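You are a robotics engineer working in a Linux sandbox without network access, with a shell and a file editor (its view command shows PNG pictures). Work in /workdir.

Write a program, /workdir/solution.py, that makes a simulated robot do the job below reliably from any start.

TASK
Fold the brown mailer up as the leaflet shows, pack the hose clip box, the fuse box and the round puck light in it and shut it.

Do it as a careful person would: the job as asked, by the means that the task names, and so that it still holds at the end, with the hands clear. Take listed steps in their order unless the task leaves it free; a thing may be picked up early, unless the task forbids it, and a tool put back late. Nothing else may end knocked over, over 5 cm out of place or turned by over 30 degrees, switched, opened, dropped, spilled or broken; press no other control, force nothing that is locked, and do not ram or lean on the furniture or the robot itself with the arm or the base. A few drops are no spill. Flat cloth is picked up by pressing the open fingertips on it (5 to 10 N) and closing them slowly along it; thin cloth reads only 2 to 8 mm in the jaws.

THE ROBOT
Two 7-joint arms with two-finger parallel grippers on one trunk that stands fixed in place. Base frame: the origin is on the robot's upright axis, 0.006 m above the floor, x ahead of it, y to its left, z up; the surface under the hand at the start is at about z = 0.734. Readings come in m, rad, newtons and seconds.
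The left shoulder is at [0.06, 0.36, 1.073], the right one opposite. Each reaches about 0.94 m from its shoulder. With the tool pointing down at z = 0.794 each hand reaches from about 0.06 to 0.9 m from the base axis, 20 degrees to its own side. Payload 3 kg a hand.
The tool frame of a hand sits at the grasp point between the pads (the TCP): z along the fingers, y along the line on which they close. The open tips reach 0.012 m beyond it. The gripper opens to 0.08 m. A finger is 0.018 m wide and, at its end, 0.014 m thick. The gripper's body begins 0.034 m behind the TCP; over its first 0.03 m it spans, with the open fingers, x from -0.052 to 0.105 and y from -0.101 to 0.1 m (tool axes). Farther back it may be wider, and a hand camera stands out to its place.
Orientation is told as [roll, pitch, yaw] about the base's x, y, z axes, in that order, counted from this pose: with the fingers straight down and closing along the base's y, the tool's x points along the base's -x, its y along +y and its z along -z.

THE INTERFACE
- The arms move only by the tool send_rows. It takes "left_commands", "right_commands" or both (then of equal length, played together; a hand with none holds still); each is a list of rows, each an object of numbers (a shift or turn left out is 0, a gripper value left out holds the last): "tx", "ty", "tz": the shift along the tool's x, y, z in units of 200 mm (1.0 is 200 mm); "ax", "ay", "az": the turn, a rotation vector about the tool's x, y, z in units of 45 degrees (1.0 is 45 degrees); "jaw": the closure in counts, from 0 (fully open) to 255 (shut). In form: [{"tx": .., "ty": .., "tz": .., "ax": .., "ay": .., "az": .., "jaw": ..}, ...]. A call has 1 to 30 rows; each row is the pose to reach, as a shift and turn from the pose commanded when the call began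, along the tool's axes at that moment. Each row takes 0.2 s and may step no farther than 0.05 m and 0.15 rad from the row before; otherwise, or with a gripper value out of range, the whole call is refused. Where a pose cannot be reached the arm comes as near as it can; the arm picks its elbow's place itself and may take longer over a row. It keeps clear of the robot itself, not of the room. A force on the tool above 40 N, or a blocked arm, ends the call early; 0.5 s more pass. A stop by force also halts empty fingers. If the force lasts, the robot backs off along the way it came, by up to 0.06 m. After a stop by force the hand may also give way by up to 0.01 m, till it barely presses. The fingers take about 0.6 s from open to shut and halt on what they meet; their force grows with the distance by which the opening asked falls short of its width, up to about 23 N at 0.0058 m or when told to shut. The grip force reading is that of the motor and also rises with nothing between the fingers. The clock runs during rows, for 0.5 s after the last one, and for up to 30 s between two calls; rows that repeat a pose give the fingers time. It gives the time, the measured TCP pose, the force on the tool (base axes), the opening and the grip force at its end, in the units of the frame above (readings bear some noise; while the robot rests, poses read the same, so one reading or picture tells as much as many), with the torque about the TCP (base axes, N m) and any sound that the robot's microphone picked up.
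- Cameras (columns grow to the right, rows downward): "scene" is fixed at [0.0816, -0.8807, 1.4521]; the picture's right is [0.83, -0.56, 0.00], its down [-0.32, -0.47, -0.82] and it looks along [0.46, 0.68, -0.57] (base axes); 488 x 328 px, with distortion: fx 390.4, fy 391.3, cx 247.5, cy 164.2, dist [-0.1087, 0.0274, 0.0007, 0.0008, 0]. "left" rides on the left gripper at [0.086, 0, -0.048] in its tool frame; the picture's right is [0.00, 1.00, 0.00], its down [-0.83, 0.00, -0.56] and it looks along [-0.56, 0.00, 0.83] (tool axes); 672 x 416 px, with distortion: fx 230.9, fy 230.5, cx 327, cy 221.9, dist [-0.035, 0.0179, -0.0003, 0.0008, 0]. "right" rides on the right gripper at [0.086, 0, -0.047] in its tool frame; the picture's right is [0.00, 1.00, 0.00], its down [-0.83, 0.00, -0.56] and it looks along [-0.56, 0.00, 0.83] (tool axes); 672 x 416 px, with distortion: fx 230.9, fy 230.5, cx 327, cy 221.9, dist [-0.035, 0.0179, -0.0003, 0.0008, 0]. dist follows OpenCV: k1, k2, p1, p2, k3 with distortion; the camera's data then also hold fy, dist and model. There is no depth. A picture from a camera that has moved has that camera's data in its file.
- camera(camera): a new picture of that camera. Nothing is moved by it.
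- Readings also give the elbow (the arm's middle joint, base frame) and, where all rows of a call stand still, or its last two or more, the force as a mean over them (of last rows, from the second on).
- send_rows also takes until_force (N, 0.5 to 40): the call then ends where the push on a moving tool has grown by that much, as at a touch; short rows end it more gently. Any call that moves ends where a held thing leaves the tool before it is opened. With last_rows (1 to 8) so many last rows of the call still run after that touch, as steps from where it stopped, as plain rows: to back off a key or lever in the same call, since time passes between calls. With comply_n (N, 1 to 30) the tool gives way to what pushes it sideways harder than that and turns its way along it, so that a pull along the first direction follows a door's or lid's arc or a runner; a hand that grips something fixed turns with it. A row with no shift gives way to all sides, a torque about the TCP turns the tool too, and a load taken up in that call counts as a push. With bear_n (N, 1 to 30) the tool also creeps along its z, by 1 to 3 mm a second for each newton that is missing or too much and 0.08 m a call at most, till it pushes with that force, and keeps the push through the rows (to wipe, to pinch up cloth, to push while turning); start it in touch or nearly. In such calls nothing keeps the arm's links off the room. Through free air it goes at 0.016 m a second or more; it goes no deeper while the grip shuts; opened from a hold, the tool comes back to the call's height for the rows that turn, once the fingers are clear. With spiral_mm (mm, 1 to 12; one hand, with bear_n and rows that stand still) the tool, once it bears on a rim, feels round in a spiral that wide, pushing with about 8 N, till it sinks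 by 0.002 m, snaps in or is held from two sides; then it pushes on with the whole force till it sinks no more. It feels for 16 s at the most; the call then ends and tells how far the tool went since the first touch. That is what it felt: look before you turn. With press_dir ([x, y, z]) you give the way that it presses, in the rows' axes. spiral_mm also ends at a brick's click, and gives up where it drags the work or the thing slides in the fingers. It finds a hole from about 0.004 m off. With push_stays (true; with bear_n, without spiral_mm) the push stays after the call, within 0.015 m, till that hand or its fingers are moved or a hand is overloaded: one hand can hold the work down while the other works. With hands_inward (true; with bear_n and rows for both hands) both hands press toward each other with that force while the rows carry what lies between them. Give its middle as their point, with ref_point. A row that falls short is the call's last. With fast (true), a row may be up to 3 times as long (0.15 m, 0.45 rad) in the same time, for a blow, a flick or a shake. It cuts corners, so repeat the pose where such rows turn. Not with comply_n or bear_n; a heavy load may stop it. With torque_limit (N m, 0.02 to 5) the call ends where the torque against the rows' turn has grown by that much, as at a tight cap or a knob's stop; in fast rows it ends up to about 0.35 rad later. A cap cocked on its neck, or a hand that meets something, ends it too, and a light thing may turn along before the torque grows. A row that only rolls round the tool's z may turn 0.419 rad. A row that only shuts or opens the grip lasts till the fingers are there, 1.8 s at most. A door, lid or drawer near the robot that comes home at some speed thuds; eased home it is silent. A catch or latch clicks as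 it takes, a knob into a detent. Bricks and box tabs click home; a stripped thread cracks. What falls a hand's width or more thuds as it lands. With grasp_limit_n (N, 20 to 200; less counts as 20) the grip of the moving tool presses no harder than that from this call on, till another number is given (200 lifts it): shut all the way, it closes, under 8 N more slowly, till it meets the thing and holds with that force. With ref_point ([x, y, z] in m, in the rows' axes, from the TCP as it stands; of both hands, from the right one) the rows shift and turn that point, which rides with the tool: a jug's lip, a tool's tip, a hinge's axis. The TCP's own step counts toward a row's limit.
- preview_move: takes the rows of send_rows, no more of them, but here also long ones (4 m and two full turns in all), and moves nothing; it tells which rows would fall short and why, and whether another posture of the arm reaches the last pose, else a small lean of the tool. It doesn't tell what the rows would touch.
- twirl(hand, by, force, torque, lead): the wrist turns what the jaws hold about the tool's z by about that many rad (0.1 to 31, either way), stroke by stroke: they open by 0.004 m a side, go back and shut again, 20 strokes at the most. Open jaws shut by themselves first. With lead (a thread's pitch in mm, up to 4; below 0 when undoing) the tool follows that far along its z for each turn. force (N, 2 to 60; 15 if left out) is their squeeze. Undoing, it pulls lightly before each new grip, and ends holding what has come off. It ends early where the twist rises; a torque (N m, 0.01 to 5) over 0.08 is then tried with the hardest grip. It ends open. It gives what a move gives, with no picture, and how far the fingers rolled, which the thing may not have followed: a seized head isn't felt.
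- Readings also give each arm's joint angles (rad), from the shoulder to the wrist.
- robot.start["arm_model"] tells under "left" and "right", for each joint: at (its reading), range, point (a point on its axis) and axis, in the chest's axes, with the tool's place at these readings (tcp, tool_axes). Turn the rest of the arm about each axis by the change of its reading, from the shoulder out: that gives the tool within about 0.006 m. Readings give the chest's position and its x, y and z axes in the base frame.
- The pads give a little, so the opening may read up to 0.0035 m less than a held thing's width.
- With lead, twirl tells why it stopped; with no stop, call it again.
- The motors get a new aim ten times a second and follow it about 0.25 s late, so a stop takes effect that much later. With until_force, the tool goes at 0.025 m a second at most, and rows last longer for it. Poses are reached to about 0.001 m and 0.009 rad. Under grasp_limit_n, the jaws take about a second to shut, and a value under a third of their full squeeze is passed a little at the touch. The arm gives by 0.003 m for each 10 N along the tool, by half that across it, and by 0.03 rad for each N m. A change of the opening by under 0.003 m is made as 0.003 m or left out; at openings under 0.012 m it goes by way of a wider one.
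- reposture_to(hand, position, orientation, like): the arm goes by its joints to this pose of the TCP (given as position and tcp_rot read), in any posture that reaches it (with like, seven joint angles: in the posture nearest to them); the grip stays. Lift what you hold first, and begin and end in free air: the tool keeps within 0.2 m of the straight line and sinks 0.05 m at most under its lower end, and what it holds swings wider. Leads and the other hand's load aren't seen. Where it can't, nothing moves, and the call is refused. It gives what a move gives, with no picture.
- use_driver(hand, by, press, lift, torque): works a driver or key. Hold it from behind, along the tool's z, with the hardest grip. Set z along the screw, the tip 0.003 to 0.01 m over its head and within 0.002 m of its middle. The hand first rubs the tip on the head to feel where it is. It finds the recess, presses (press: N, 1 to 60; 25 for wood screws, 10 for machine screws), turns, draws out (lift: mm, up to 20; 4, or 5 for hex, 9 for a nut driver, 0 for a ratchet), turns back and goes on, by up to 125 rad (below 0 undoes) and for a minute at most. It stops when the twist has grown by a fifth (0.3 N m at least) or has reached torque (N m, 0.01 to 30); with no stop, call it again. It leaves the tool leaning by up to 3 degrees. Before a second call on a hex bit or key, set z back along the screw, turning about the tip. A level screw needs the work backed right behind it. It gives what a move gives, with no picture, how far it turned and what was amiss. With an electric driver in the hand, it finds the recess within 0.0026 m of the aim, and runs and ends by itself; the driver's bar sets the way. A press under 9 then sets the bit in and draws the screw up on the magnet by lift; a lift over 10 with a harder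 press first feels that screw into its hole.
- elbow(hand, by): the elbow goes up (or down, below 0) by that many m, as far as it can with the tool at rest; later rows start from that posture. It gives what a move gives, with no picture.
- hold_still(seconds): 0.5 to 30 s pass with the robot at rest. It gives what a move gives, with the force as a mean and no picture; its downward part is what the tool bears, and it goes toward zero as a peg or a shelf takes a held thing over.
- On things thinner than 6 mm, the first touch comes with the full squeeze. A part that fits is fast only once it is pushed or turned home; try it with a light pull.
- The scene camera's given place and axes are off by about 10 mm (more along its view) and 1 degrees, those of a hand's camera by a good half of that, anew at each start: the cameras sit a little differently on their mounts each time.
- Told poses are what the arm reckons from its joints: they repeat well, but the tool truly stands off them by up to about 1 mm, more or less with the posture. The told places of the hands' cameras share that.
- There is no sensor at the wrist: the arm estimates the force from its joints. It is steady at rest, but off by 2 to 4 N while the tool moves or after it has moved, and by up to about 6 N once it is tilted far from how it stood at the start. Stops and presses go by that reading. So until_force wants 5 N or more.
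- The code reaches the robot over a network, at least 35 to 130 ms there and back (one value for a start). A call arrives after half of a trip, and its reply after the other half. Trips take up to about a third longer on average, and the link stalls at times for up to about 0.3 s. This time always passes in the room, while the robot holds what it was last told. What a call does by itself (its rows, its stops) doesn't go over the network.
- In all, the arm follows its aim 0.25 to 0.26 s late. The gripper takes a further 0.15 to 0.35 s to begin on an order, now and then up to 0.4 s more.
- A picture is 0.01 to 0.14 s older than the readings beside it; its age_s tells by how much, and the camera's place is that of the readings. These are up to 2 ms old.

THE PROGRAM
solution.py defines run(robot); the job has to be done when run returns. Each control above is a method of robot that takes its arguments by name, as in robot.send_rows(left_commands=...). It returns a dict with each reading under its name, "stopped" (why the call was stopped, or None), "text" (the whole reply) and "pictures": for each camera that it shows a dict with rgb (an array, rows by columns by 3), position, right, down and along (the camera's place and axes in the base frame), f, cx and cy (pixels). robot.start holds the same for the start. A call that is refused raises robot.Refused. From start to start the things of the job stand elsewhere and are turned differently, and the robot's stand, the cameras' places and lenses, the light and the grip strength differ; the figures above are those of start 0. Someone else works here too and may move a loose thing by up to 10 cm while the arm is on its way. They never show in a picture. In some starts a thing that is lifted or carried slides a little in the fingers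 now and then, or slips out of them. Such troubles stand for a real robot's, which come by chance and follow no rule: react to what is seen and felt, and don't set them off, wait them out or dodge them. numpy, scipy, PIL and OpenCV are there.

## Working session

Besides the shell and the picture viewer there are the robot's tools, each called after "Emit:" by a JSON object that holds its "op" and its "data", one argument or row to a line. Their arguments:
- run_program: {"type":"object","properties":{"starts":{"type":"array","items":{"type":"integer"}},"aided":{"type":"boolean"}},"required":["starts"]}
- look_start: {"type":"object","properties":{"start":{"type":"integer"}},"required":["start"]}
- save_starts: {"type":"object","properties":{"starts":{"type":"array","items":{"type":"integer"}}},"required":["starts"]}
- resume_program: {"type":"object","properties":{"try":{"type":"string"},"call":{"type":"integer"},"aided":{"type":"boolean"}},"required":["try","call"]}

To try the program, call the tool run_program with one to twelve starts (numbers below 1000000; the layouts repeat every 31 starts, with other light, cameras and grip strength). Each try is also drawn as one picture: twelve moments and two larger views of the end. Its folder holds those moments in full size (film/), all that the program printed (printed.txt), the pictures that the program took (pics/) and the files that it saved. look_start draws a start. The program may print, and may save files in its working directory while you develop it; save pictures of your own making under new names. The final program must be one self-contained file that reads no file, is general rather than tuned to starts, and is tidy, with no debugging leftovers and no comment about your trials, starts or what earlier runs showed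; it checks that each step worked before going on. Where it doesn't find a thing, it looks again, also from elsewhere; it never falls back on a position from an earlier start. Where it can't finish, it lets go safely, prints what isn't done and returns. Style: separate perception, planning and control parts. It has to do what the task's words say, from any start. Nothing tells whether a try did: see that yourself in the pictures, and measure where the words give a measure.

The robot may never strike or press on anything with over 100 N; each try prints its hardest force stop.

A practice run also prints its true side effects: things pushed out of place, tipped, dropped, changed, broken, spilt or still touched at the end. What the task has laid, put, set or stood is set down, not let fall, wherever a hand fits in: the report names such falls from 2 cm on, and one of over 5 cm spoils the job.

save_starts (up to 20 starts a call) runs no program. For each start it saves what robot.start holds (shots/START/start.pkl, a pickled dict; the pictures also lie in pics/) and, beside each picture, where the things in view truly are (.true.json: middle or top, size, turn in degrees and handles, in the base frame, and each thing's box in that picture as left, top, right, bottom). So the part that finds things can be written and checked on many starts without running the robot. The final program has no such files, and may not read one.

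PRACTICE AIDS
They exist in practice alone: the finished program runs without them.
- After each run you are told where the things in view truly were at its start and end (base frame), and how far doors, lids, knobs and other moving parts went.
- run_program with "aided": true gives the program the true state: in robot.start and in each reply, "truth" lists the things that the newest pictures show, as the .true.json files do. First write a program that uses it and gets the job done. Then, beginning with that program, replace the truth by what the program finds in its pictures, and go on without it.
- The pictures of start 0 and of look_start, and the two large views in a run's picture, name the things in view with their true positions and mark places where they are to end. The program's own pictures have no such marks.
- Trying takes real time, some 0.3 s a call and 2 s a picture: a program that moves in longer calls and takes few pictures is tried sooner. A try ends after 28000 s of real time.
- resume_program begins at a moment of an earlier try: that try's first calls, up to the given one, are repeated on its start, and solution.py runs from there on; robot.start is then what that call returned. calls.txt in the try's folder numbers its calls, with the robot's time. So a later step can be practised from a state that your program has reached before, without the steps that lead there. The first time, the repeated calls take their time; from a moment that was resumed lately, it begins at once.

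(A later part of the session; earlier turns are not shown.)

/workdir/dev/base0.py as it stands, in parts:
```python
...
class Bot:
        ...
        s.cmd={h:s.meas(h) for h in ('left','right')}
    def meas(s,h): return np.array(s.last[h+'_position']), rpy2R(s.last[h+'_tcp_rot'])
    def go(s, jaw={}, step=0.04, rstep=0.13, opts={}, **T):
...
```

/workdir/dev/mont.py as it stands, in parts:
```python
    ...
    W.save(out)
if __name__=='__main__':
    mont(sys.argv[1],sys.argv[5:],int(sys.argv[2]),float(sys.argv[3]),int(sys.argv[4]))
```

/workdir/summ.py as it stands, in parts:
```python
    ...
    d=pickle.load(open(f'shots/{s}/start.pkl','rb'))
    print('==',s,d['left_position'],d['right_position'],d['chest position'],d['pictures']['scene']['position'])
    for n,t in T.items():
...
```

View /workdir/pics/a.png

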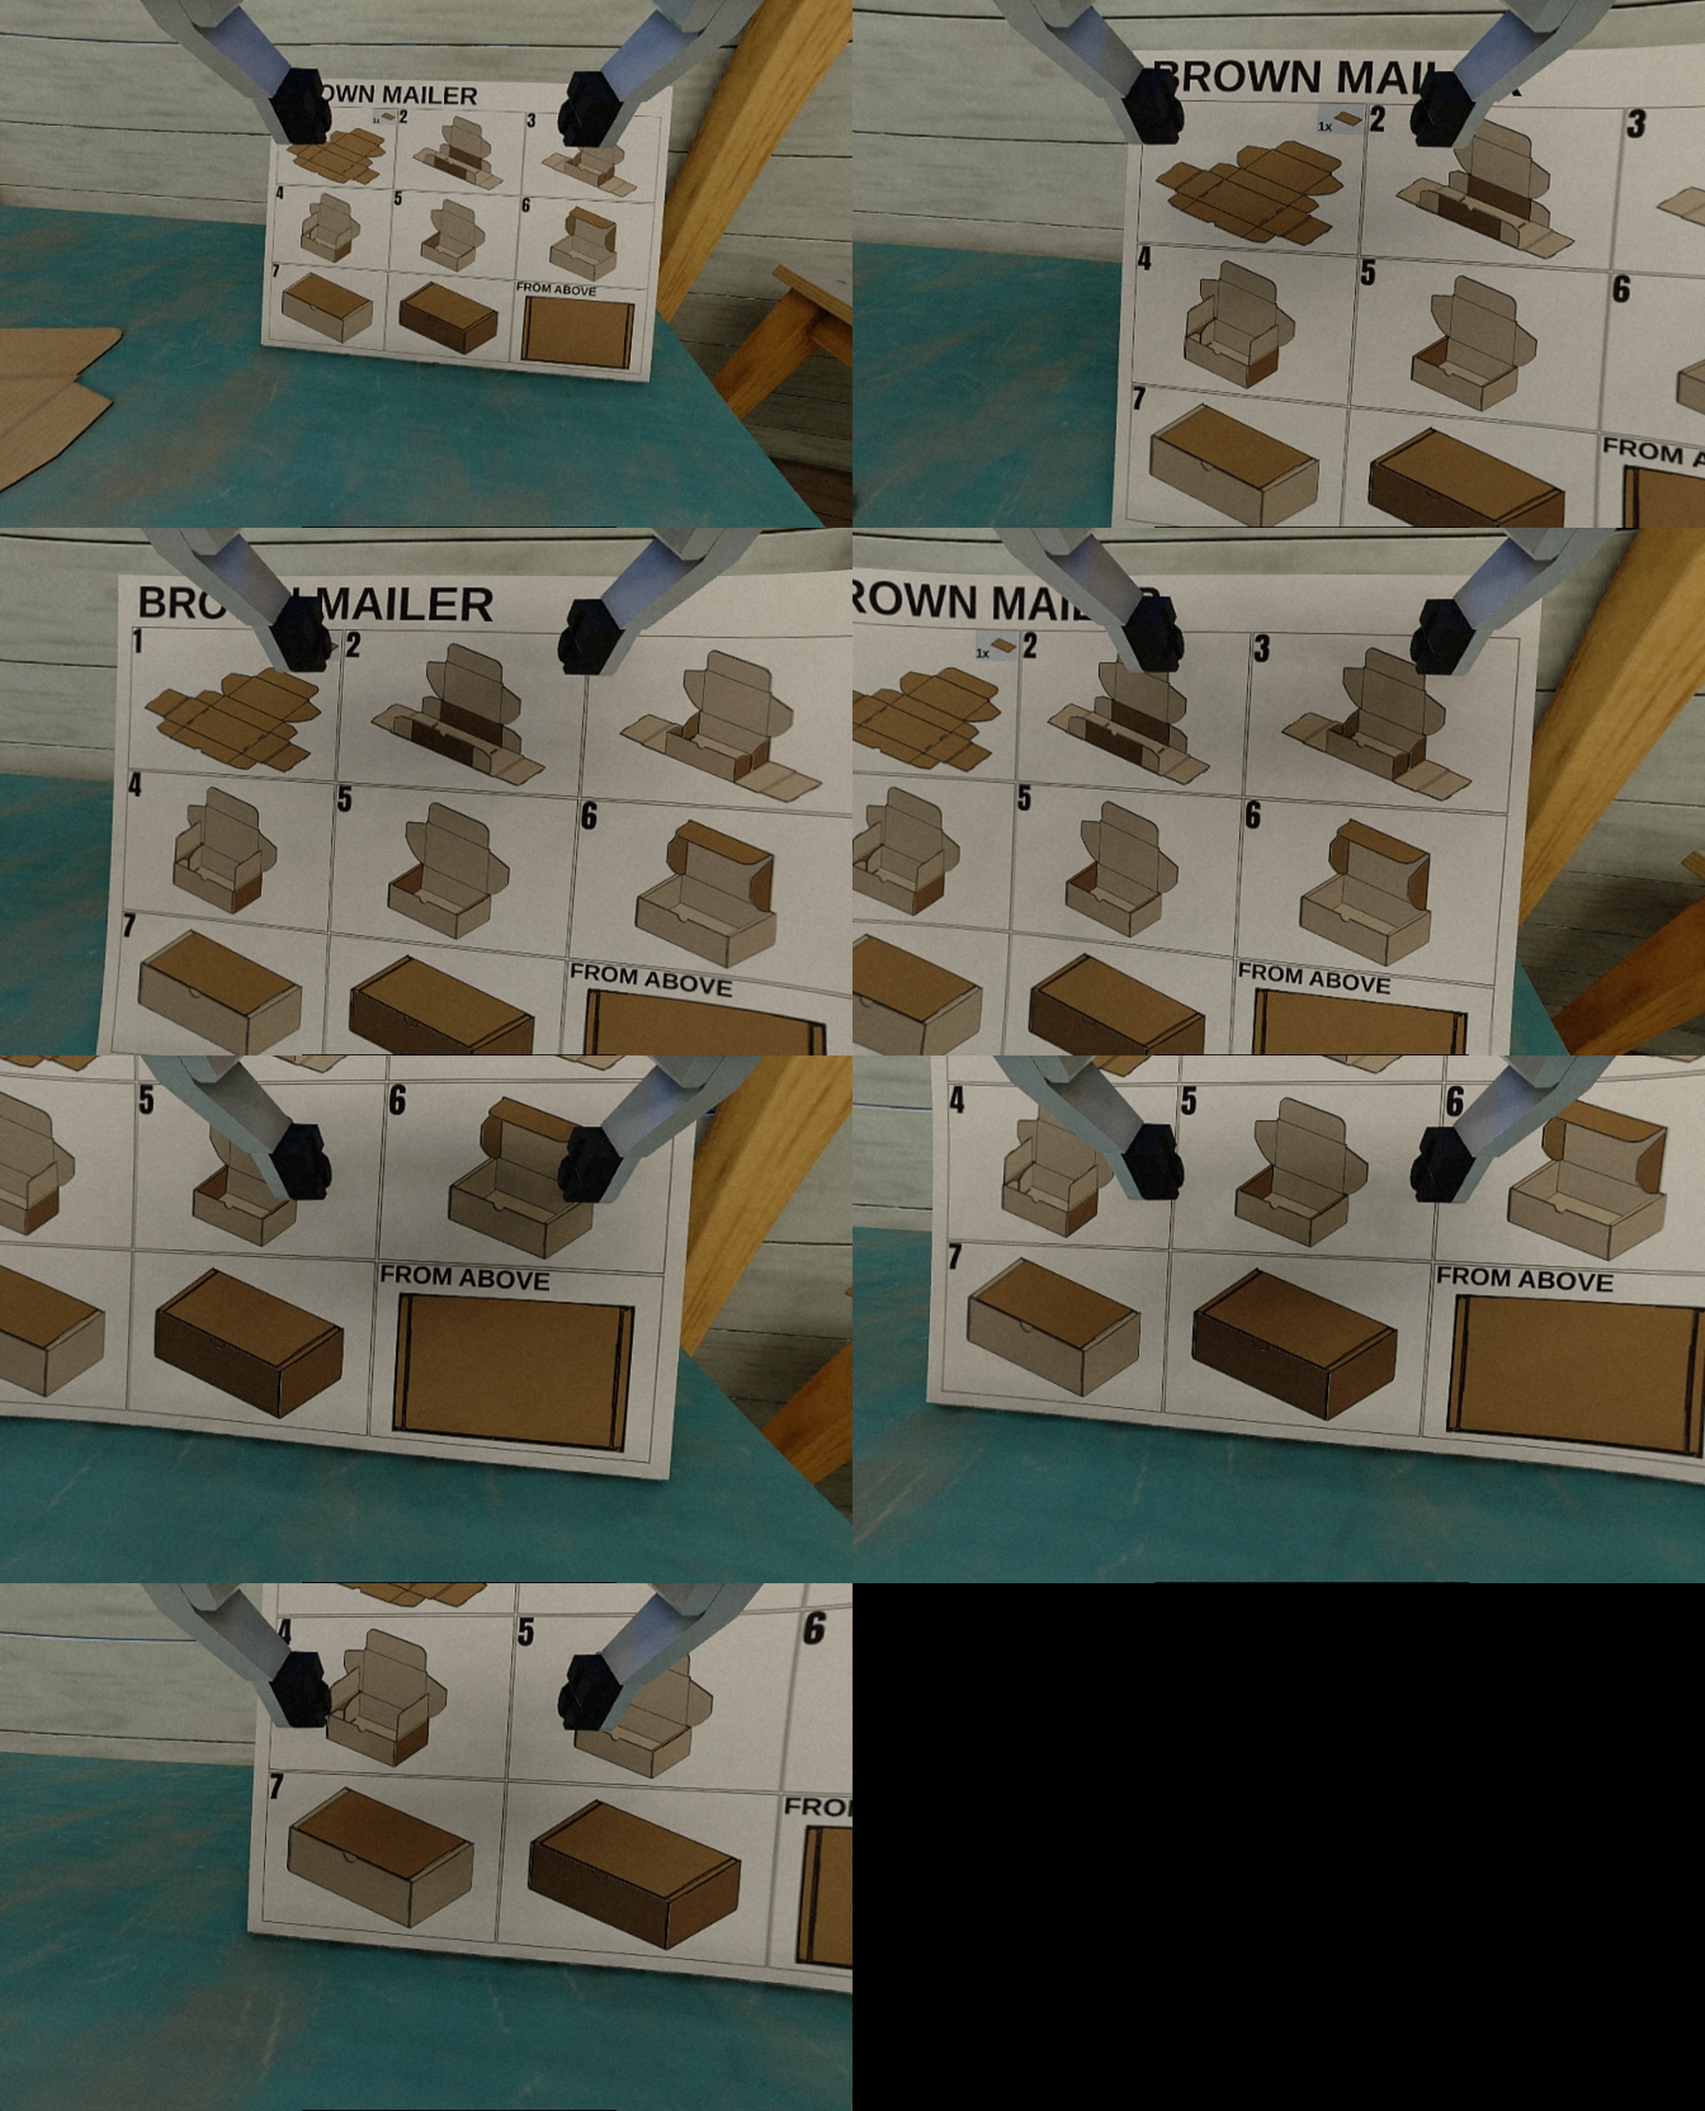

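View /workdir/pics/b.png

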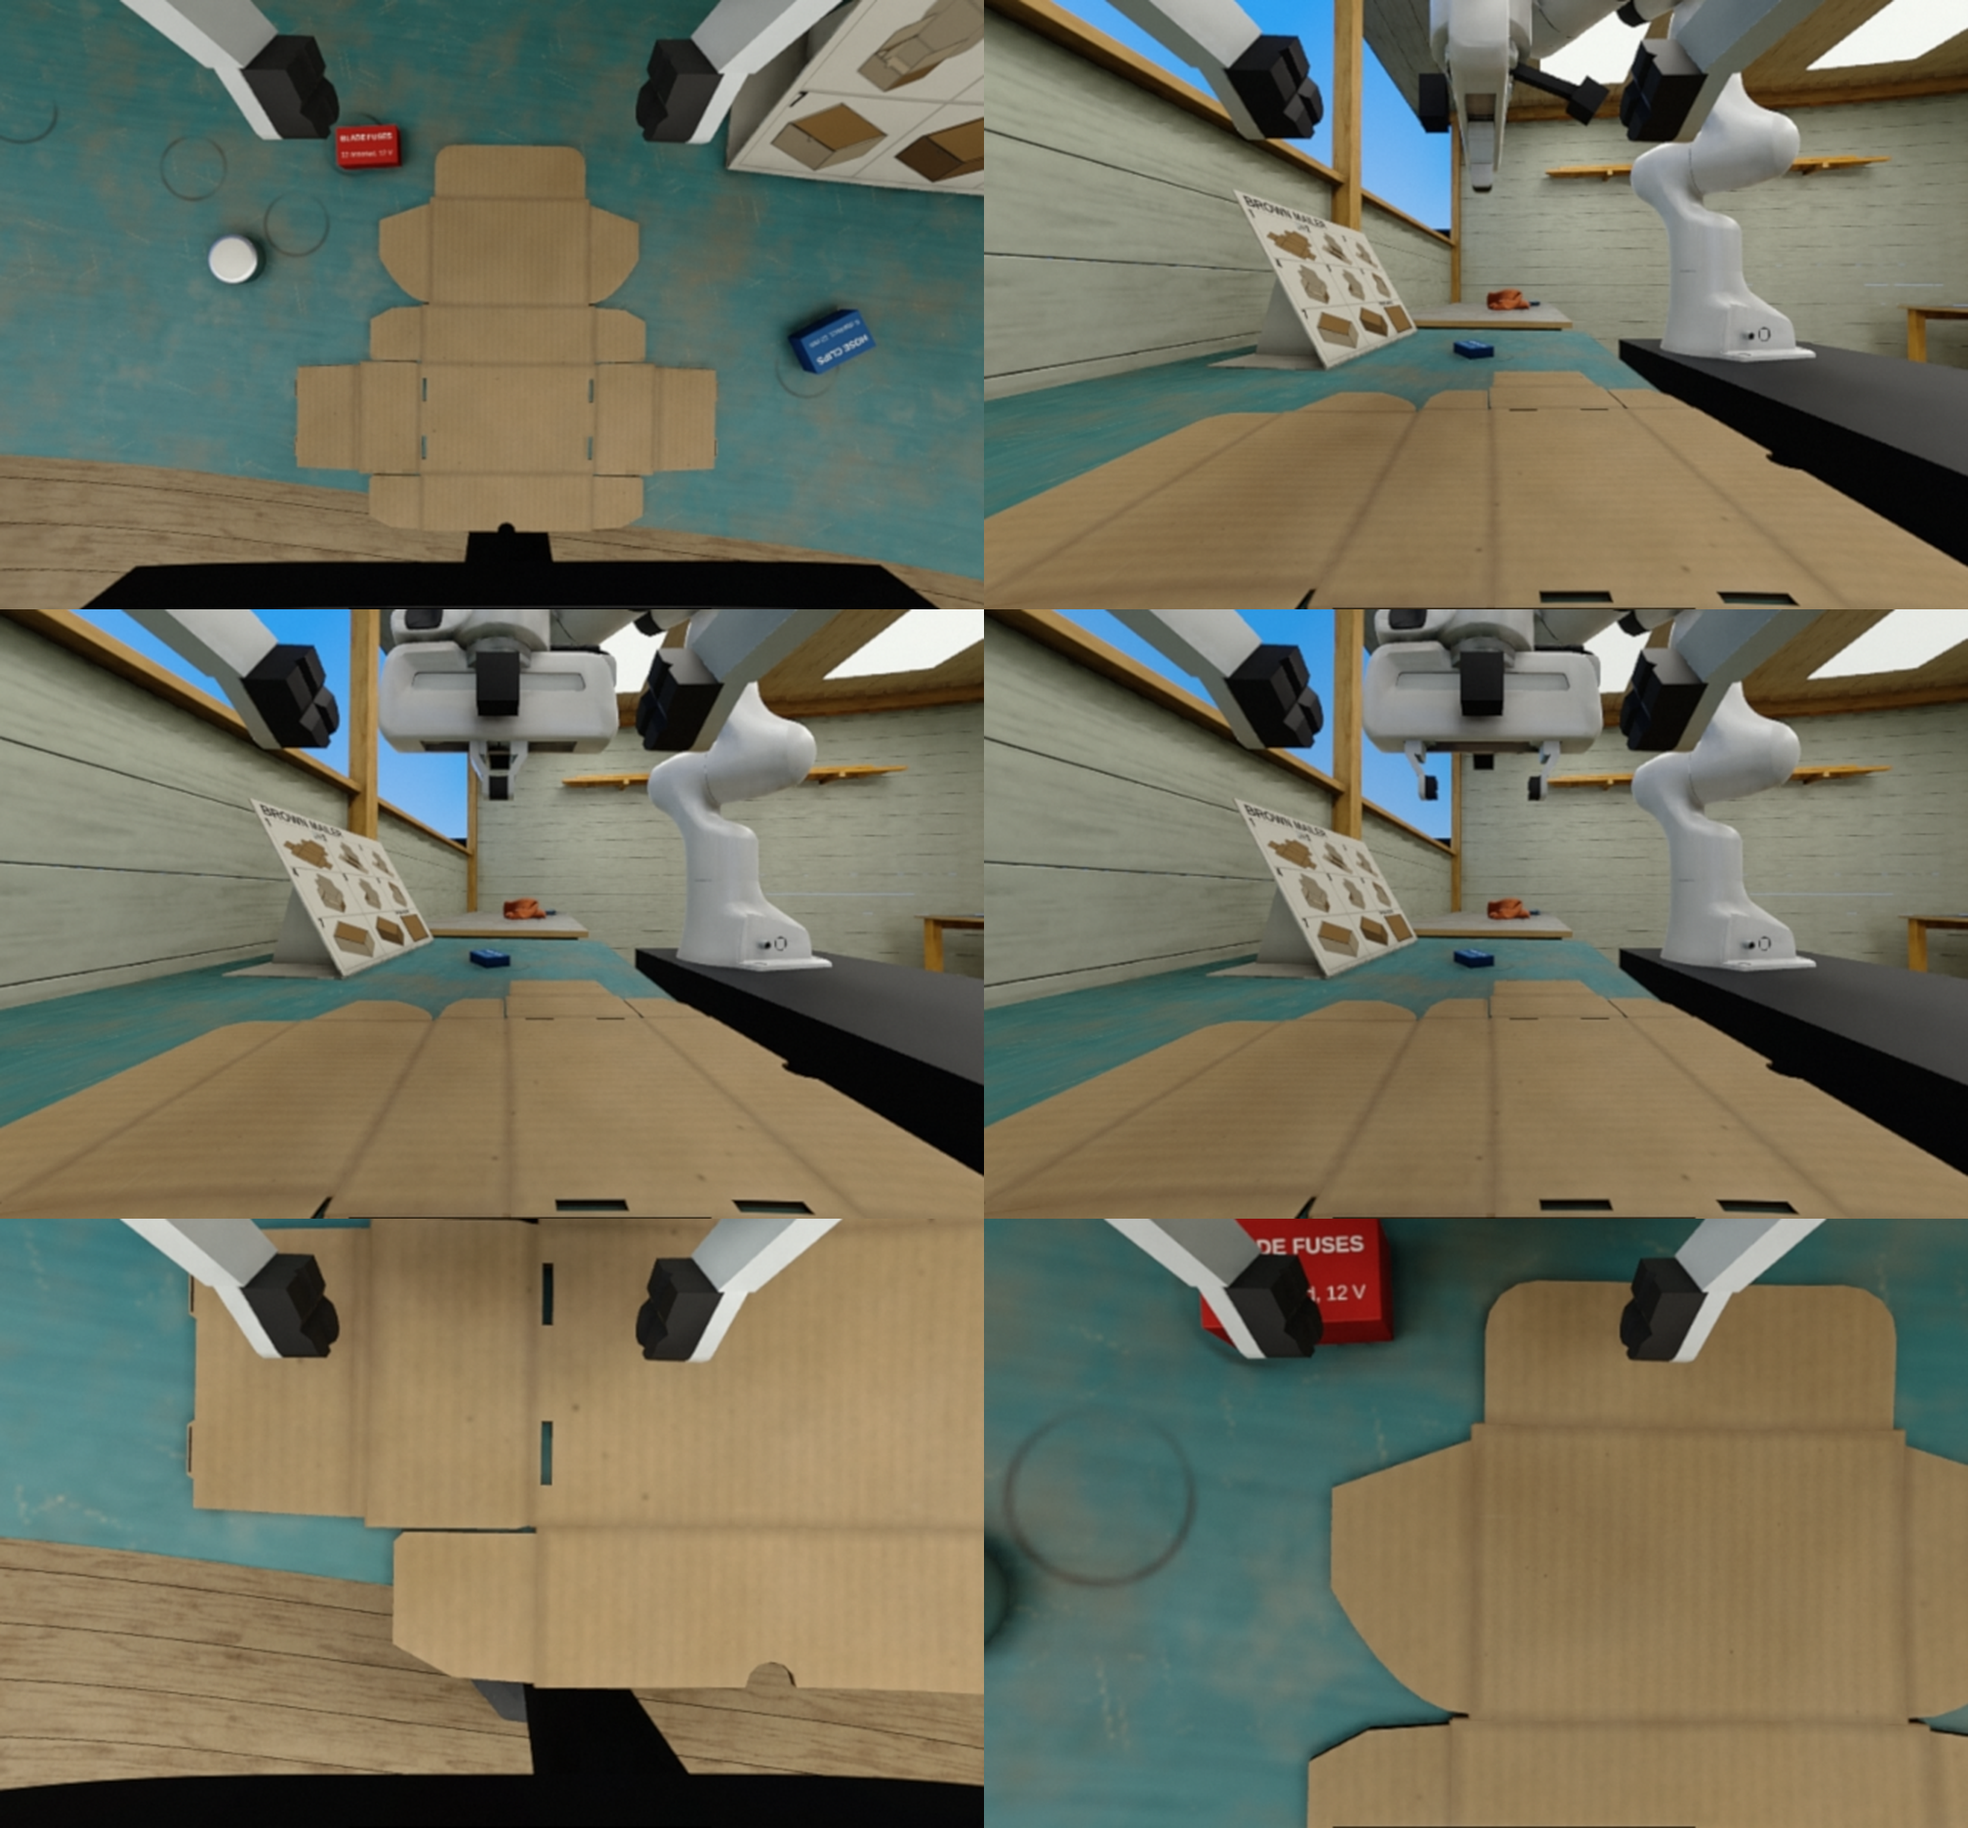

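```bash
cd /workdir && cat > dev/geo.py <<'E'
import json,numpy as np
acc={}
for s in range(31):
    T={}
    for c in ['scene','left','right']:
        for t in json.load(open(f'shots/{s}/pics/000_{c}.true.json'))['things']: T[t['name']]=t
    m=T['brown mailer']; a=np.radians(m['yaw']+90); R=np.array([[np.cos(a),np.sin(a)],[-np.sin(a),np.cos(a)]])
    for n,t in T.items():
        if 'pivot' in t:
            acc.setdefault(n,[]).append(np.r_[R@(np.array(t['pivot'][:2])-m['centre'][:2]),R@(np.array(t['centre'][:2])-m['centre'][:2]), t['pivot'][2]-m['foot_top_z'][0], m['foot_top_z'][1]-m['foot_top_z'][0]])
for n,v in sorted(acc.items()): print(n,len(v),np.round(np.mean(v,0)*1000,1))
E
python3 dev/geo.py
cat > dev/ortho.py <<'E'
import pickle,numpy as np,cv2
def proj(c,P):
    d=P-c['position']; x=d@c['right']/(d@c['along']); y=d@c['down']/(d@c['along'])
    k1,k2,p1,p2,k3=c['dist']; r2=x*x+y*y; k=1+k1*r2+k2*r2*r2+k3*r2**3
    return np.stack([c['cx']+c['f']*(x*k+2*p1*x*y+p2*(r2+2*x*x)),c['cy']+c['fy']*(y*k+p1*(r2+2*y*y)+2*p2*x*y)],-1)
if __name__=='__main__':
    S=pickle.load(open('runs/003_start0/shots.pkl','rb'))
    print(S['b0']['truth'][:3])
    res=0.00033
    u=np.arange(0.335,-0.145,-res); v=np.arange(0.26,-0.03,-res)
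    U,V=np.meshgrid(u,v,indexing='ij'); P=np.stack([U+0.3783,V+0.0098,0*U+0.7368],-1)
    out=np.zeros(U.shape+(3,),np.uint8); best=np.full(U.shape,9.)
    for n in ['b0','b1','b2']:
        c=S[n]['pictures']['left']; q=proj(c,P).astype(np.float32)
        im=cv2.remap(c['rgb'],q[...,0],q[...,1],cv2.INTER_CUBIC)
        d=np.linalg.norm(P[...,:2]-c['position'][:2]+[0.02,0],axis=-1); m=d<best; out[m]=im[m]; best[m]=d[m]
    for a in range(-140,335,10):
        r=int((0.335-a/1000)/res); cv2.line(out,(0,r),(12,r),(255,255,255)); cv2.putText(out,str(a),(12,r+4),0,0.35,(255,255,255))
        for b in range(-20,260,10):
            c=int((0.26-b/1000)/res); out[r-1:r+1,c-1:c+1]=(0,0,255)
    for b in range(-20,260,10):
        c=int((0.26-b/1000)/res); cv2.putText(out,str(b),(c-8,10),0,0.3,(255,255,255))
    cv2.imwrite('pics/a.png',out[...,::-1])
E
python3 dev/ortho.py
```

```text
brown mailer back wall 20 [64.   0.1 98.2  0.   1.7  3. ]
brown mailer front wall 14 [-64.2  -0.2 -97.7  -0.2   1.5   3. ]
brown mailer left back ear 27 [ 98.7  99.9  96.7 128.8   1.5   3. ]
brown mailer left front ear 15 [-98.8  99.8 -96.7 128.8   1.7   3. ]
brown mailer left inner wall 23 [ 1.000e-01  1.780e+02 -0.000e+00  2.116e+02  1.500e+00  3.000e+00]
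brown mailer left lid wing 19 [192.6  92.1 195.1 117.4   1.5   3. ]
brown mailer left outer wall 27 [ -0.  103.4  -0.  137.5   1.6   3. ]
brown mailer left wall top 24 [-0.000e+00  1.713e+02 -1.000e-01  1.747e+02  1.500e+00  3.000e+00]
brown mailer lid 18 [ 1.319e+02 -1.000e-01  1.946e+02 -1.000e-01  1.400e+00  3.000e+00]
brown mailer right back ear 27 [  98.9 -100.    96.6 -128.7    1.6    3. ]
brown mailer right front ear 21 [ -98.6 -100.2  -96.4 -129.2    1.7    3. ]
brown mailer right inner wall 20 [ 1.000e-01 -1.780e+02 -1.000e-01 -2.116e+02  1.600e+00  3.000e+00]
brown mailer right lid wing 18 [ 192.8  -92.   195.2 -117.7    1.5    3. ]
brown mailer right outer wall 22 [ 1.000e-01 -1.034e+02  2.000e-01 -1.375e+02  1.700e+00  3.000e+00]
brown mailer right wall top 22 [ 1.000e-01 -1.713e+02  1.000e-01 -1.748e+02  1.600e+00  3.000e+00]
brown mailer tuck flap 11 [2.567e+02 2.000e-01 2.873e+02 2.000e-01 1.500e+00 3.000e+00]
[{'name': 'brown mailer', 'centre': [0.378, 0.01, 0.735], 'size': [0.206, 0.128, 0.003], 'yaw': -90.0, 'tilt': 0, 'foot_top_z': [0.734, 0.737]}, {'name': 'hose clip box', 'centre': [0.471, -0.367, 0.743], 'size': [0.075, 0.046, 0.019], 'yaw': 117.0, 'tilt': 0, 'foot_top_z': [0.734, 0.753]}, {'name': 'brown mailer inside', 'top': [0.382, 0.01, 0.737], 'size': [0.162, 0.101], 'yaw': -90.0}]
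```

View /workdir/pics/a.png

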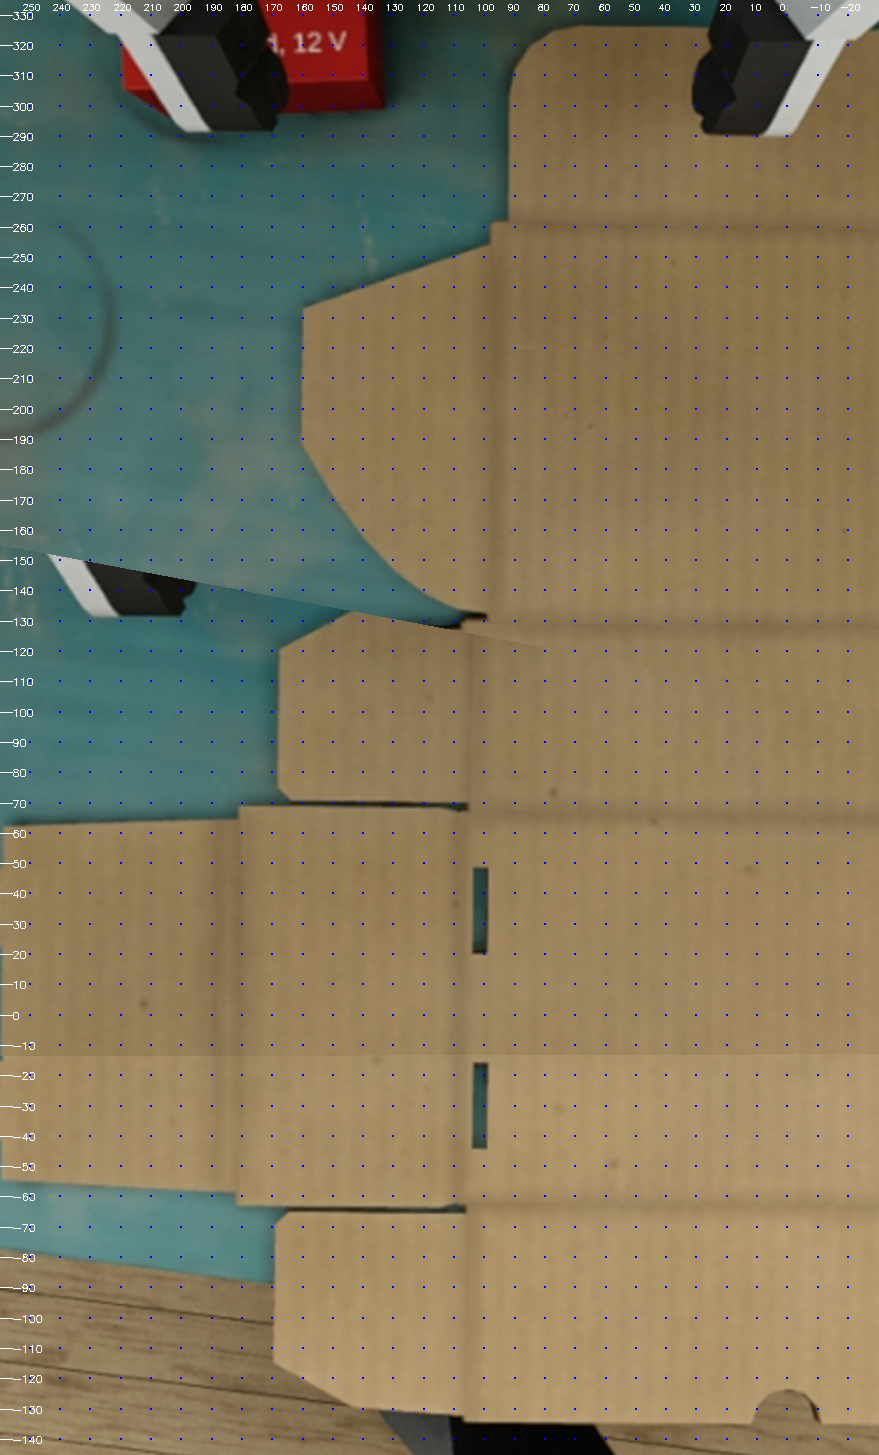

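```bash
cd /workdir
cat > dev/base1.py <<'E'
import math, time, pickle
import numpy as np
import cv2
from scipy.spatial.transform import Rotation as Rot
np.set_printoptions(precision=1,suppress=True,linewidth=200)
R0 = np.diag([-1.0, 1.0, -1.0])
def rpy2R(r): return Rot.from_euler('xyz', r).as_matrix() @ R0
def R2rpy(R): return Rot.from_matrix(R @ R0.T).as_euler('xyz')
def rot(ax,deg): return Rot.from_euler(ax,deg,degrees=True).as_matrix()
def att(yaw=0,tu=0,tv=0):
    """yaw of the hand, then fingers leaning toward +u by tu and toward +v by tv degrees"""
    return Rot.from_rotvec(np.radians([tv,-tu,0])).as_matrix()@rot('z',yaw)@R0
def counts(gap): return float(np.clip(255*(1-gap/80),0,255))
H={'L':'left','R':'right'}
SH={'front wall':'F','back wall':'B','lid':'lid','tuck flap':'tuck'}
for s in ('left','right'):
    for a,b in {'front ear':'fe','back ear':'be','outer wall':'o','wall top':'t','inner wall':'i','lid wing':'w'}.items(): SH[s+' '+a]=s[0].upper()+b
class Bot:
    """poses in mm in the work frame"""
    def __init__(s, robot):
        s.r=robot; s.last=robot.start; s.O=np.zeros(3); s.Q=np.eye(3); s.n=0; s.log=[]
        s.cmdw={h:s.measw(h) for h in 'LR'}; s.truth={}; s.note(robot.start); s.quiet=False
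    def note(s,r):
        s.truth={t['name']:t for t in r.get('truth',[])}
    def frame(s):
        m=s.truth['brown mailer']; s.O=np.array([*m['centre'][:2],m['foot_top_z'][0]]); s.Q=rot('z',m['yaw']+90)
    def measw(s,h): return np.array(s.last[H[h]+'_position']), rpy2R(s.last[H[h]+'_tcp_rot'])
    def loc(s,pR): return s.Q.T@(pR[0]-s.O)*1000, s.Q.T@pR[1]
    def wor(s,p,R): return s.O+s.Q@np.array(p,float)/1000, s.Q@R
    def meas(s,h): return s.loc(s.measw(h))
    def cmd(s,h): return s.loc(s.cmdw[h])
    def force(s,h): return s.Q.T@np.array(s.last.get(H[h]+'_mean force',s.last[H[h]+'_wrist_force']))
    def sync(s,hs='LR'):
        for h in hs: s.cmdw[h]=s.measw(h)
    def angles(s): return {SH[n[13:]]:t['now'] for n,t in s.truth.items() if 'now' in t}
    def show(s,tag='',hs='LR'):
        o=f'[{s.n}] {tag} t={s.last["t"]:.0f}'
        for h in hs:
            o+=f' {h}:{s.meas(h)[0]} e{s.meas(h)[0]-s.cmd(h)[0]} F{s.force(h)} g{s.last[H[h]+"_finger_gap"]*1000:.1f}'
        m=s.truth.get('brown mailer')
        if m:
            p=s.Q.T@(np.array(m['centre'])-s.O)*1000; yw=(m['yaw']+90-math.degrees(math.atan2(s.Q[1,0],s.Q[0,0]))+180)%360-180
            o+=f' |M {p[0]:.0f} {p[1]:.0f} {p[2]:.0f} y{yw:.0f} t{m["tilt"]}|'
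        o+=' '+' '.join(f'{k}={v:.0f}' for k,v in sorted(s.angles().items()) if abs(v)>0.9)
        ex=[l for l in s.last['text'].split('\n') if not l.startswith(('t:','left_','right_','chest','left joints','right joints'))]
        print(o,*(ex if ex else []))
    def pic(s,c):
        r=s.r.camera(camera=H.get(c,c)); s.n+=1; s.note(r); return r['pictures'][H.get(c,c)]
    def took(s,r,tag,hs):
        s.last=r; s.n+=1; s.note(r)
        s.log.append({k:v for k,v in r.items() if k!='pictures'})
        if not s.quiet or r['stopped']: s.show(tag,hs)
    def wait(s,t,tag='wait'):
        s.took(s.r.hold_still(seconds=t),tag,'LR')
    def go(s, tag='', step=40, rstep=0.13, rest=0, opts={}, **T):
        """T: hand -> list of waypoints (p, R or None, gap or None); lists of two hands go leg by leg together"""
        T={h:(w if isinstance(w,list) else [w]) for h,w in T.items()}
        P={h:[] for h in T}; cur={h:s.cmd(h) for h in T}
        for k in range(max(map(len,T.values()))):
            n=1; seg={}
            for h,W in T.items():
                w=tuple(W[min(k,len(W)-1)])+(None,None)
                p=cur[h][0] if w[0] is None else np.array(w[0],float); R=cur[h][1] if w[1] is None else w[1]
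                rv=Rot.from_matrix(cur[h][1].T@R).as_rotvec(); seg[h]=(p,R,rv,w[2])
                n=max(n,math.ceil(np.linalg.norm(p-cur[h][0])/step),math.ceil(np.linalg.norm(rv)/rstep))
            for h,(p,R,rv,g) in seg.items():
                p0,Rc=cur[h]
                P[h]+=[(*s.wor(p0+(p-p0)*i/n, Rc@Rot.from_rotvec(rv*i/n).as_matrix()),g) for i in range(1,n+1)]
                cur[h]=(p,R)
        for h in P: P[h]+=[P[h][-1]]*rest
        n=len(P[h])
        for a in range(0,n,30):
            kw={}
            for h in P:
                p0,Rc=s.cmdw[h]; rows=[]
                for p,R,g in P[h][a:a+30]:
                    t=Rc.T@(p-p0)/0.2; w=Rot.from_matrix(Rc.T@R).as_rotvec()/(math.pi/4)
                    row=dict(zip(['tx','ty','tz','ax','ay','az'],map(float,[*t,*w])))
                    if g is not None: row['jaw']=counts(g)
                    rows.append(row)
                kw[H[h]+'_commands']=rows
                s.cmdw[h]=P[h][a:a+30][-1][:2]
            s.took(s.r.send_rows(**kw,**opts),tag,''.join(P))
            far=[h for h in P if np.linalg.norm(s.meas(h)[0]-s.cmd(h)[0])>8]
            if s.last['stopped'] or far:
                s.sync(P if s.last['stopped'] else far)
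                if far and not s.last['stopped']: print('  !! SHORT',far)
                return False
        return True
    def save(s): pickle.dump((s.O,s.Q,s.log),open('log.pkl','wb'))
E
cat dev/base1.py > solution.py; cat >> solution.py <<'E'
def run(robot):
    b=Bot(robot); b.frame()
    b.go('look',L=([60,60,300],att(0,-34),0),R=([0,-250,250],att(0),0))
    b.pic('L'); print(b.truth.keys())
    b.go('pre',L=([-155,60,100],att(0)),R=([45,-70,100],att(90)))
    b.go('pre',L=([-155,60,22],att(0)),R=([45,-70,25],att(90)))
    b.go('touchR',R=([45,-70,5],),step=2,opts=dict(until_force=6)); print(b.last['text'])
    b.wait(1)
    b.go('bear',R=(None,),rest=8,opts=dict(bear_n=12,push_stays=True)); print(b.last['text'])
    b.go('touchL',L=([-155,60,2],),step=2,opts=dict(until_force=5))
    b.wait(1)
    z=b.meas('L')[0][2]
    b.go('up',L=([-155,60,z+0.5],))
    b.go('up',L=([-155,60,z+1],)); z+=1
    for u in (-144,-142,-141,-140,-139.5): b.go('in',L=([u,60,z],),step=2)
    for a in (4,8,12,16,20,25,30,40,50,60):
        r=66.5 if a<20 else 66.5-(a-16)*0.4
        b.go('arc%d'%a,L=([-64-9-r*math.cos(math.radians(a)),60,z+r*math.sin(math.radians(a))*(1 if a<20 else 0.9)],),step=2)
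    b.pic('scene')
    for u in (-90,-75): b.go('push',L=([u,60,50],),step=4)
    b.go('back',L=([-140,60,60],),step=10)
    for i in range(3): b.wait(10)
    b.pic('scene'); b.pic('L'); b.show()
    b.save()
E
```

```text
(no output)
```

Emit:
{"op": "run_program", "data": {
  "starts": [13],
  "aided": true
}}

```text
start 13: the program ran to its end; ended at 74 s after 35 calls; force stops 0; side effects: parcel is still touched; picture: runs/004_start13/film.png
truly, at the start (base frame, m): brown mailer middle [0.492, -0.014, 0.737], turned -86.0 degrees; hose clip box middle [0.46, -0.398, 0.745], turned -21.0 degrees; brown mailer inside top [0.496, -0.014, 0.738], turned -86.0 degrees; fuse box middle [0.667, 0.331, 0.744], turned 136.0 degrees; round puck light middle [0.771, 0.165, 0.744], turned 132.0 degrees; brown mailer left inner wall middle [0.475, 0.197, 0.737], turned to 0.0 degrees (shut 90.0, open 0.0); brown mailer left back ear middle [0.578, 0.122, 0.737], turned to 0.0 degrees (shut 90.0, open 0.0); brown mailer left wall top middle [0.478, 0.16, 0.737], turned to 0.0 degrees (shut 90.0, open 0.0); brown mailer left lid wing middle [0.677, 0.118, 0.737], turned to 0.0 degrees (shut 90.0, open 0.0); brown mailer left outer wall middle [0.481, 0.123, 0.737], turned to 0.0 degrees (shut 90.0, open 0.0); brown mailer right inner wall middle [0.508, -0.225, 0.737], turned to 0.0 degrees (shut 90.0, open 0.0); brown mailer right wall top middle [0.505, -0.188, 0.737], turned to 0.0 degrees (shut 90.0, open 0.0); brown mailer right outer wall middle [0.502, -0.151, 0.737], turned to 0.0 degrees (shut 90.0, open 0.0); brown mailer right front ear middle [0.405, -0.15, 0.737], turned to -0.0 degrees (shut 90.0, open 0.0); brown mailer right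 back ear middle [0.598, -0.135, 0.737], turned to 0.0 degrees (shut 90.0, open 0.0); brown mailer left front ear middle [0.385, 0.107, 0.737], turned to -0.0 degrees (shut 90.0, open 0.0)
truly, at the end (base frame, m): brown mailer middle [0.494, -0.013, 0.737], turned -86.0 degrees; hose clip box middle [0.46, -0.398, 0.745], turned -21.0 degrees; round puck light middle [0.771, 0.165, 0.744], turned 132.0 degrees; brown mailer right back ear middle [0.599, -0.135, 0.737], turned to 0.0 degrees (shut 90.0, open 0.0); brown mailer right outer wall middle [0.503, -0.15, 0.737], turned to 0.0 degrees (shut 90.0, open 0.0); brown mailer back wall middle [0.592, -0.007, 0.737], turned to 0.0 degrees (shut 90.0, open 0.0); brown mailer front wall middle [0.396, -0.019, 0.737], turned to 0.2 degrees (shut 90.0, open 0.0); brown mailer left front ear middle [0.389, 0.109, 0.737], turned to 0.0 degrees (shut 90.0, open 0.0); brown mailer right wall top middle [0.505, -0.187, 0.737], turned to -0.0 degrees (shut 90.0, open 0.0); brown mailer right inner wall middle [0.508, -0.224, 0.737], turned to -0.0 degrees (shut 90.0, open 0.0); brown mailer right front ear middle [0.406, -0.148, 0.737], turned to 0.0 degrees (shut 90.0, open 0.0); brown mailer right lid wing middle [0.696, -0.118, 0.737], turned to 0.0 degrees (shut 90.0, open 0.0); brown mailer lid middle [0.688, 0.0, 0.737], turned to -0.0 degrees (shut 90.0, open 0.0); brown mailer left outer wall middle [0.485, 0.124, 0.737], turned to -0.0 degrees (shut 90.0, open 0.0); brown mailer left wall top middle [0.483, 0.161, 0.737], turned to 0.0 degrees (shut 90.0, open 0.0); brown mailer left back ear middle [0.582, 0.122, 0.737], turned to 0.0 degrees (shut 90.0, open 0.0)
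truly, parts that move: brown mailer left inner wall turns from 90 (shut) to 0 (open) degrees: 0 at the start, 0 to 0 on the way, 0 at the end; brown mailer left back ear turns from 90 (shut) to 0 (open) degrees: 0 at the start, 0 to 0 on the way, 0 at the end; brown mailer left wall top turns from 90 (shut) to 0 (open) degrees: 0 at the start, 0 to 0 on the way, 0 at the end; brown mailer left lid wing turns from 90 (shut) to 0 (open) degrees: 0 at the start, 0 to 0 on the way, 0 at the end; brown mailer left outer wall turns from 90 (shut) to 0 (open) degrees: 0 at the start, 0 to 0 on the way, -0 at the end; brown mailer right inner wall turns from 90 (shut) to 0 (open) degrees: 0 at the start, 0 to 0 on the way, -0 at the end; brown mailer right wall top turns from 90 (shut) to 0 (open) degrees: 0 at the start, 0 to 0 on the way, -0 at the end; brown mailer right outer wall turns from 90 (shut) to 0 (open) degrees: 0 at the start, 0 to 0 on the way, 0 at the end
e[ 0.6 -0.6 -0.3] F[-3.2  2.  -1.1] g0.0 |M 0 0 2 y1 t0| 
[13] in t=22 L:[-141.8   59.2   13.7] e[ 0.2 -0.8  0.1] F[-2.   2.3 -1.1] g0.0 |M 0 0 2 y1 t0| 
[14] in t=22 L:[-140.7   59.5   13.7] e[ 0.3 -0.5  0.1] F[-4.7  2.5 -0.4] g0.0 |M 1 -0 2 y0 t0| 
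[15] in t=23 L:[-140.4   59.3   13.5] e[-0.4 -0.7 -0.1] F[-5.1  3.  -0.5] g0.0 |M 1 1 2 y0 t0| 
[16] in t=24 L:[-139.9   59.2   13.6] e[-0.4 -0.8  0. ] F[-5.6  2.9 -0.3] g0.0 |M 1 1 2 y0 t0| 
[17] arc4 t=25 L:[-138.3   59.7   18.7] e[ 1.1 -0.3  0.5] F[-1.6  1.3 -0.6] g0.0 |M 2 1 2 y0 t0| 
[18] arc8 t=26 L:[-138.6   59.8   22.7] e[ 0.3 -0.2 -0.2] F[-1.6  1.3 -2. ] g0.0 |M 2 1 2 y0 t0| 
[19] arc12 t=28 L:[-137.5   59.6   27.3] e[ 0.6 -0.4 -0.1] F[-2.2  1.4 -1.2] g0.0 |M 2 1 2 y0 t0| 
[20] arc16 t=29 L:[-136.2   59.2   31.9] e[ 0.7 -0.8 -0. ] F[-2.5  1.1 -1.2] g0.0 |M 2 1 2 y0 t0| 
[21] arc20 t=30 L:[-133.2   59.2   33.2] e[ 0.8 -0.8 -0.4] F[-2.5  1.3 -0.8] g0.0 |M 2 1 2 y0 t0| 
[22] arc25 t=31 L:[-129.5   59.6   37. ] e[ 0.5 -0.4 -0.5] F[-2.3  0.7 -1.9] g0.0 |M 2 1 2 y0 t0| 
[23] arc30 t=32 L:[-125.5   59.7   40.4] e[ 0.2 -0.3 -0.6] F[-2.9  1.4 -2.4] g0.0 |M 2 1 2 y0 t0| 
[24] arc40 t=34 L:[-116.1   59.5   45.9] e[ 0.5 -0.5 -0.6] F[-2.2  0.9 -0.9] g0.0 |M 2 1 2 y0 t0| 
[25] arc50 t=36 L:[-106.4   59.5   49.4] e[ 0.6 -0.5 -0.7] F[-2.2  1.2 -1. ] g0.0 |M 2 1 2 y0 t0| 
[26] arc60 t=38 L:[-96.6  59.5  51.2] e[ 0.9 -0.5 -0.5] F[-3.3  0.4 -1.1] g0.0 |M 2 1 2 y0 t0| 
[28] push t=39 L:[-89.7  59.9  50. ] e[ 0.3 -0.1  0. ] F[-4.2  1.9  0.8] g0.0 |M 2 1 2 y0 t0| 
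[29] push t=40 L:[-85.2  60.1  49.4] e[-10.2   0.1  -0.6] F[-4.1  0.3  0.5] g0.0 |M 2 1 2 y0 t0|  left hand out of reach, approached as far as the arm can: row 2 (row 2: the arm would meet the other arm; short by 0.003 m and 0.0 rad)
  !! SHORT ['L']
[30] back t=42 L:[-140.4   59.8   60.3] e[-0.4 -0.2  0.3] F[-0.   1.  -0.4] g0.0 |M 2 1 2 y0 t0| 
[31] wait t=52 L:[-140.2   59.8   60.3] e[-0.2 -0.2  0.3] F[ 0.1  1.1 -0.3] g0.0 R:[ 46.5 -68.5  15.1] e[1.2 0.4 0.1] F[-2.7 -0.6 11.4] g0.0 |M 2 1 2 y0 t0| 
[32] wait t=63 L:[-140.2   59.8   60.3] e[-0.2 -0.2  0.3] F[ 0.   1.  -0.3] g0.0 R:[ 46.5 -68.5  15.1] e[1.2 0.4 0.1] F[-2.6 -0.5 11.4] g0.0 |M 2 1 2 y0 t0| 
[33] wait t=73 L:[-140.2   59.8   60.3] e[-0.2 -0.2  0.3] F[ 0.   1.  -0.3] g0.0 R:[ 46.5 -68.4  15.1] e[1.2 0.5 0.1] F[-2.5 -0.4 11.4] g0.0 |M 2 1 2 y0 t0| 
[35]  t=73 L:[-140.2   59.8   60.3] e[-0.2 -0.2  0.3] F[ 0.   1.  -0.3] g0.0 R:[ 46.5 -68.4  15.1] e[1.2 0.5 0.1] F[-2.5 -0.4 11.4] g0.0 |M 2 1 2 y0 t0|
```

```bash
cd /workdir; grep -v '^left\|^right\|^chest' runs/004_start13/printed.txt | head -22 | cut -c1-330
```

```text
[1] look t=3 L:[ 59.8  59.5 300.7] e[-0.2 -0.5  0.7] F[-0.1  1.  -1.4] g0.0 R:[  -0.  -250.1  250. ] e[-0.  -0.1  0. ] F[ 0.3 -0.1 -0.9] g0.0 |M 0 0 2 y0 t0| 
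dict_keys(['brown mailer', 'hose clip box', 'brown mailer inside', 'fuse box', 'round puck light', 'brown mailer right inner wall', 'brown mailer right wall top', 'brown mailer right outer wall', 'brown mailer right front ear', 'brown mailer right back ear', 'brown mailer back wall', 'brown mailer left back ear', 'brown mailer l
[3] pre t=6 L:[-155.5   60.    99.7] e[-0.5 -0.  -0.3] F[-1.1  2.2  0.7] g0.0 R:[ 45.  -69.3  99.6] e[-0.   0.7 -0.4] F[-0.1 -1.4  0.2] g0.0 |M 0 0 2 y0 t0| 
[4] pre t=7 L:[-154.7   60.4   22.3] e[0.3 0.4 0.3] F[0.4 1.6 0.3] g0.0 R:[ 45.2 -69.1  24.7] e[ 0.2  0.9 -0.3] F[ 0.3  0.9 -1.1] g0.0 |M 0 0 2 y0 t0| 
[5] touchR t=9 R:[ 45.3 -68.9  15. ] e[ 0.3  1.1 10. ] F[-1.3  0.4  0.8] g0.0 |M 0 0 2 y0 t0|  stopped in row 8 (right hand): the force on the tool changed by as much as was asked; the commanded pose now lies on the row's line, as far along as the tool got
t: 9.4
stopped in row 8 (right hand): the force on the tool changed by as much as was asked; the commanded pose now lies on the row's line, as far along as the tool got
[6] wait t=11 L:[-155.    60.6   22.2] e[0.  0.6 0.2] F[0.4 1.4 0.3] g0.0 R:[ 45.4 -68.9  15. ] e[ 0.1 -0.   0. ] F[-1.2  0.3  0.7] g0.0 |M 0 0 2 y0 t0| 
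[7] bear t=13 R:[ 45.6 -68.8  14.9] e[ 0.3  0.1 -0.1] F[-5.4 -1.9 11.9] g0.0 |M 0 0 2 y1 t0| 
t: 13.4
[8] touchL t=16 L:[-155.7   61.2   12.6] e[-0.7  1.2 10.6] F[-0.4  2.5  1. ] g0.0 |M 0 0 2 y1 t0|  stopped in row 7 (left hand): the force on the tool changed by as much as was asked; the commanded pose now lies on the row's line, as far along as the tool got
[9] wait t=17 L:[-155.7   61.2   12.6] e[0. 0. 0.] F[-0.4  2.5  1. ] g0.0 R:[ 45.7 -68.8  14.9] e[ 0.4  0.2 -0.1] F[-5.4 -1.9 12.5] g0.0 |M 0 0 2 y1 t0| 
[10] up t=18 L:[-155.2   59.8   12.6] e[-0.2 -0.2 -0.5] F[-1.1  2.6  0.5] g0.0 |M 0 0 2 y1 t0| 
[11] up t=19 L:[-155.1   59.8   12.7] e[-0.1 -0.2 -0.9] F[-1.1  2.6  0.5] g0.0 |M 0 0 2 y1 t0| 
[12] in t=21 L:[-143.4   59.4   13.3] e[ 0.6 -0.6 -0.3] F[-3.2  2.  -1.1] g0.0 |M 0 0 2 y1 t0| 
[13] in t=22 L:[-141.8   59.2   13.7] e[ 0.2 -0.8  0.1] F[-2.   2.3 -1.1] g0.0 |M 0 0 2 y1 t0| 
[14] in t=22 L:[-140.7   59.5   13.7] e[ 0.3 -0.5  0.1] F[-4.7  2.5 -0.4] g0.0 |M 1 -0 2 y0 t0| 
[15] in t=23 L:[-140.4   59.3   13.5] e[-0.4 -0.7 -0.1] F[-5.1  3.  -0.5] g0.0 |M 1 1 2 y0 t0| 
[16] in t=24 L:[-139.9   59.2   13.6] e[-0.4 -0.8  0. ] F[-5.6  2.9 -0.3] g0.0 |M 1 1 2 y0 t0| 
[17] arc4 t=25 L:[-138.3   59.7   18.7] e[ 1.1 -0.3  0.5] F[-1.6  1.3 -0.6] g0.0 |M 2 1 2 y0 t0| 
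[18] arc8 t=26 L:[-138.6   59.8   22.7] e[ 0.3 -0.2 -0.2] F[-1.6  1.3 -2. ] g0.0 |M 2 1 2 y0 t0| 
[19] arc12 t=28 L:[-137.5   59.6   27.3] e[ 0.6 -0.4 -0.1] F[-2.2  1.4 -1.2] g0.0 |M 2 1 2 y0 t0| 
```

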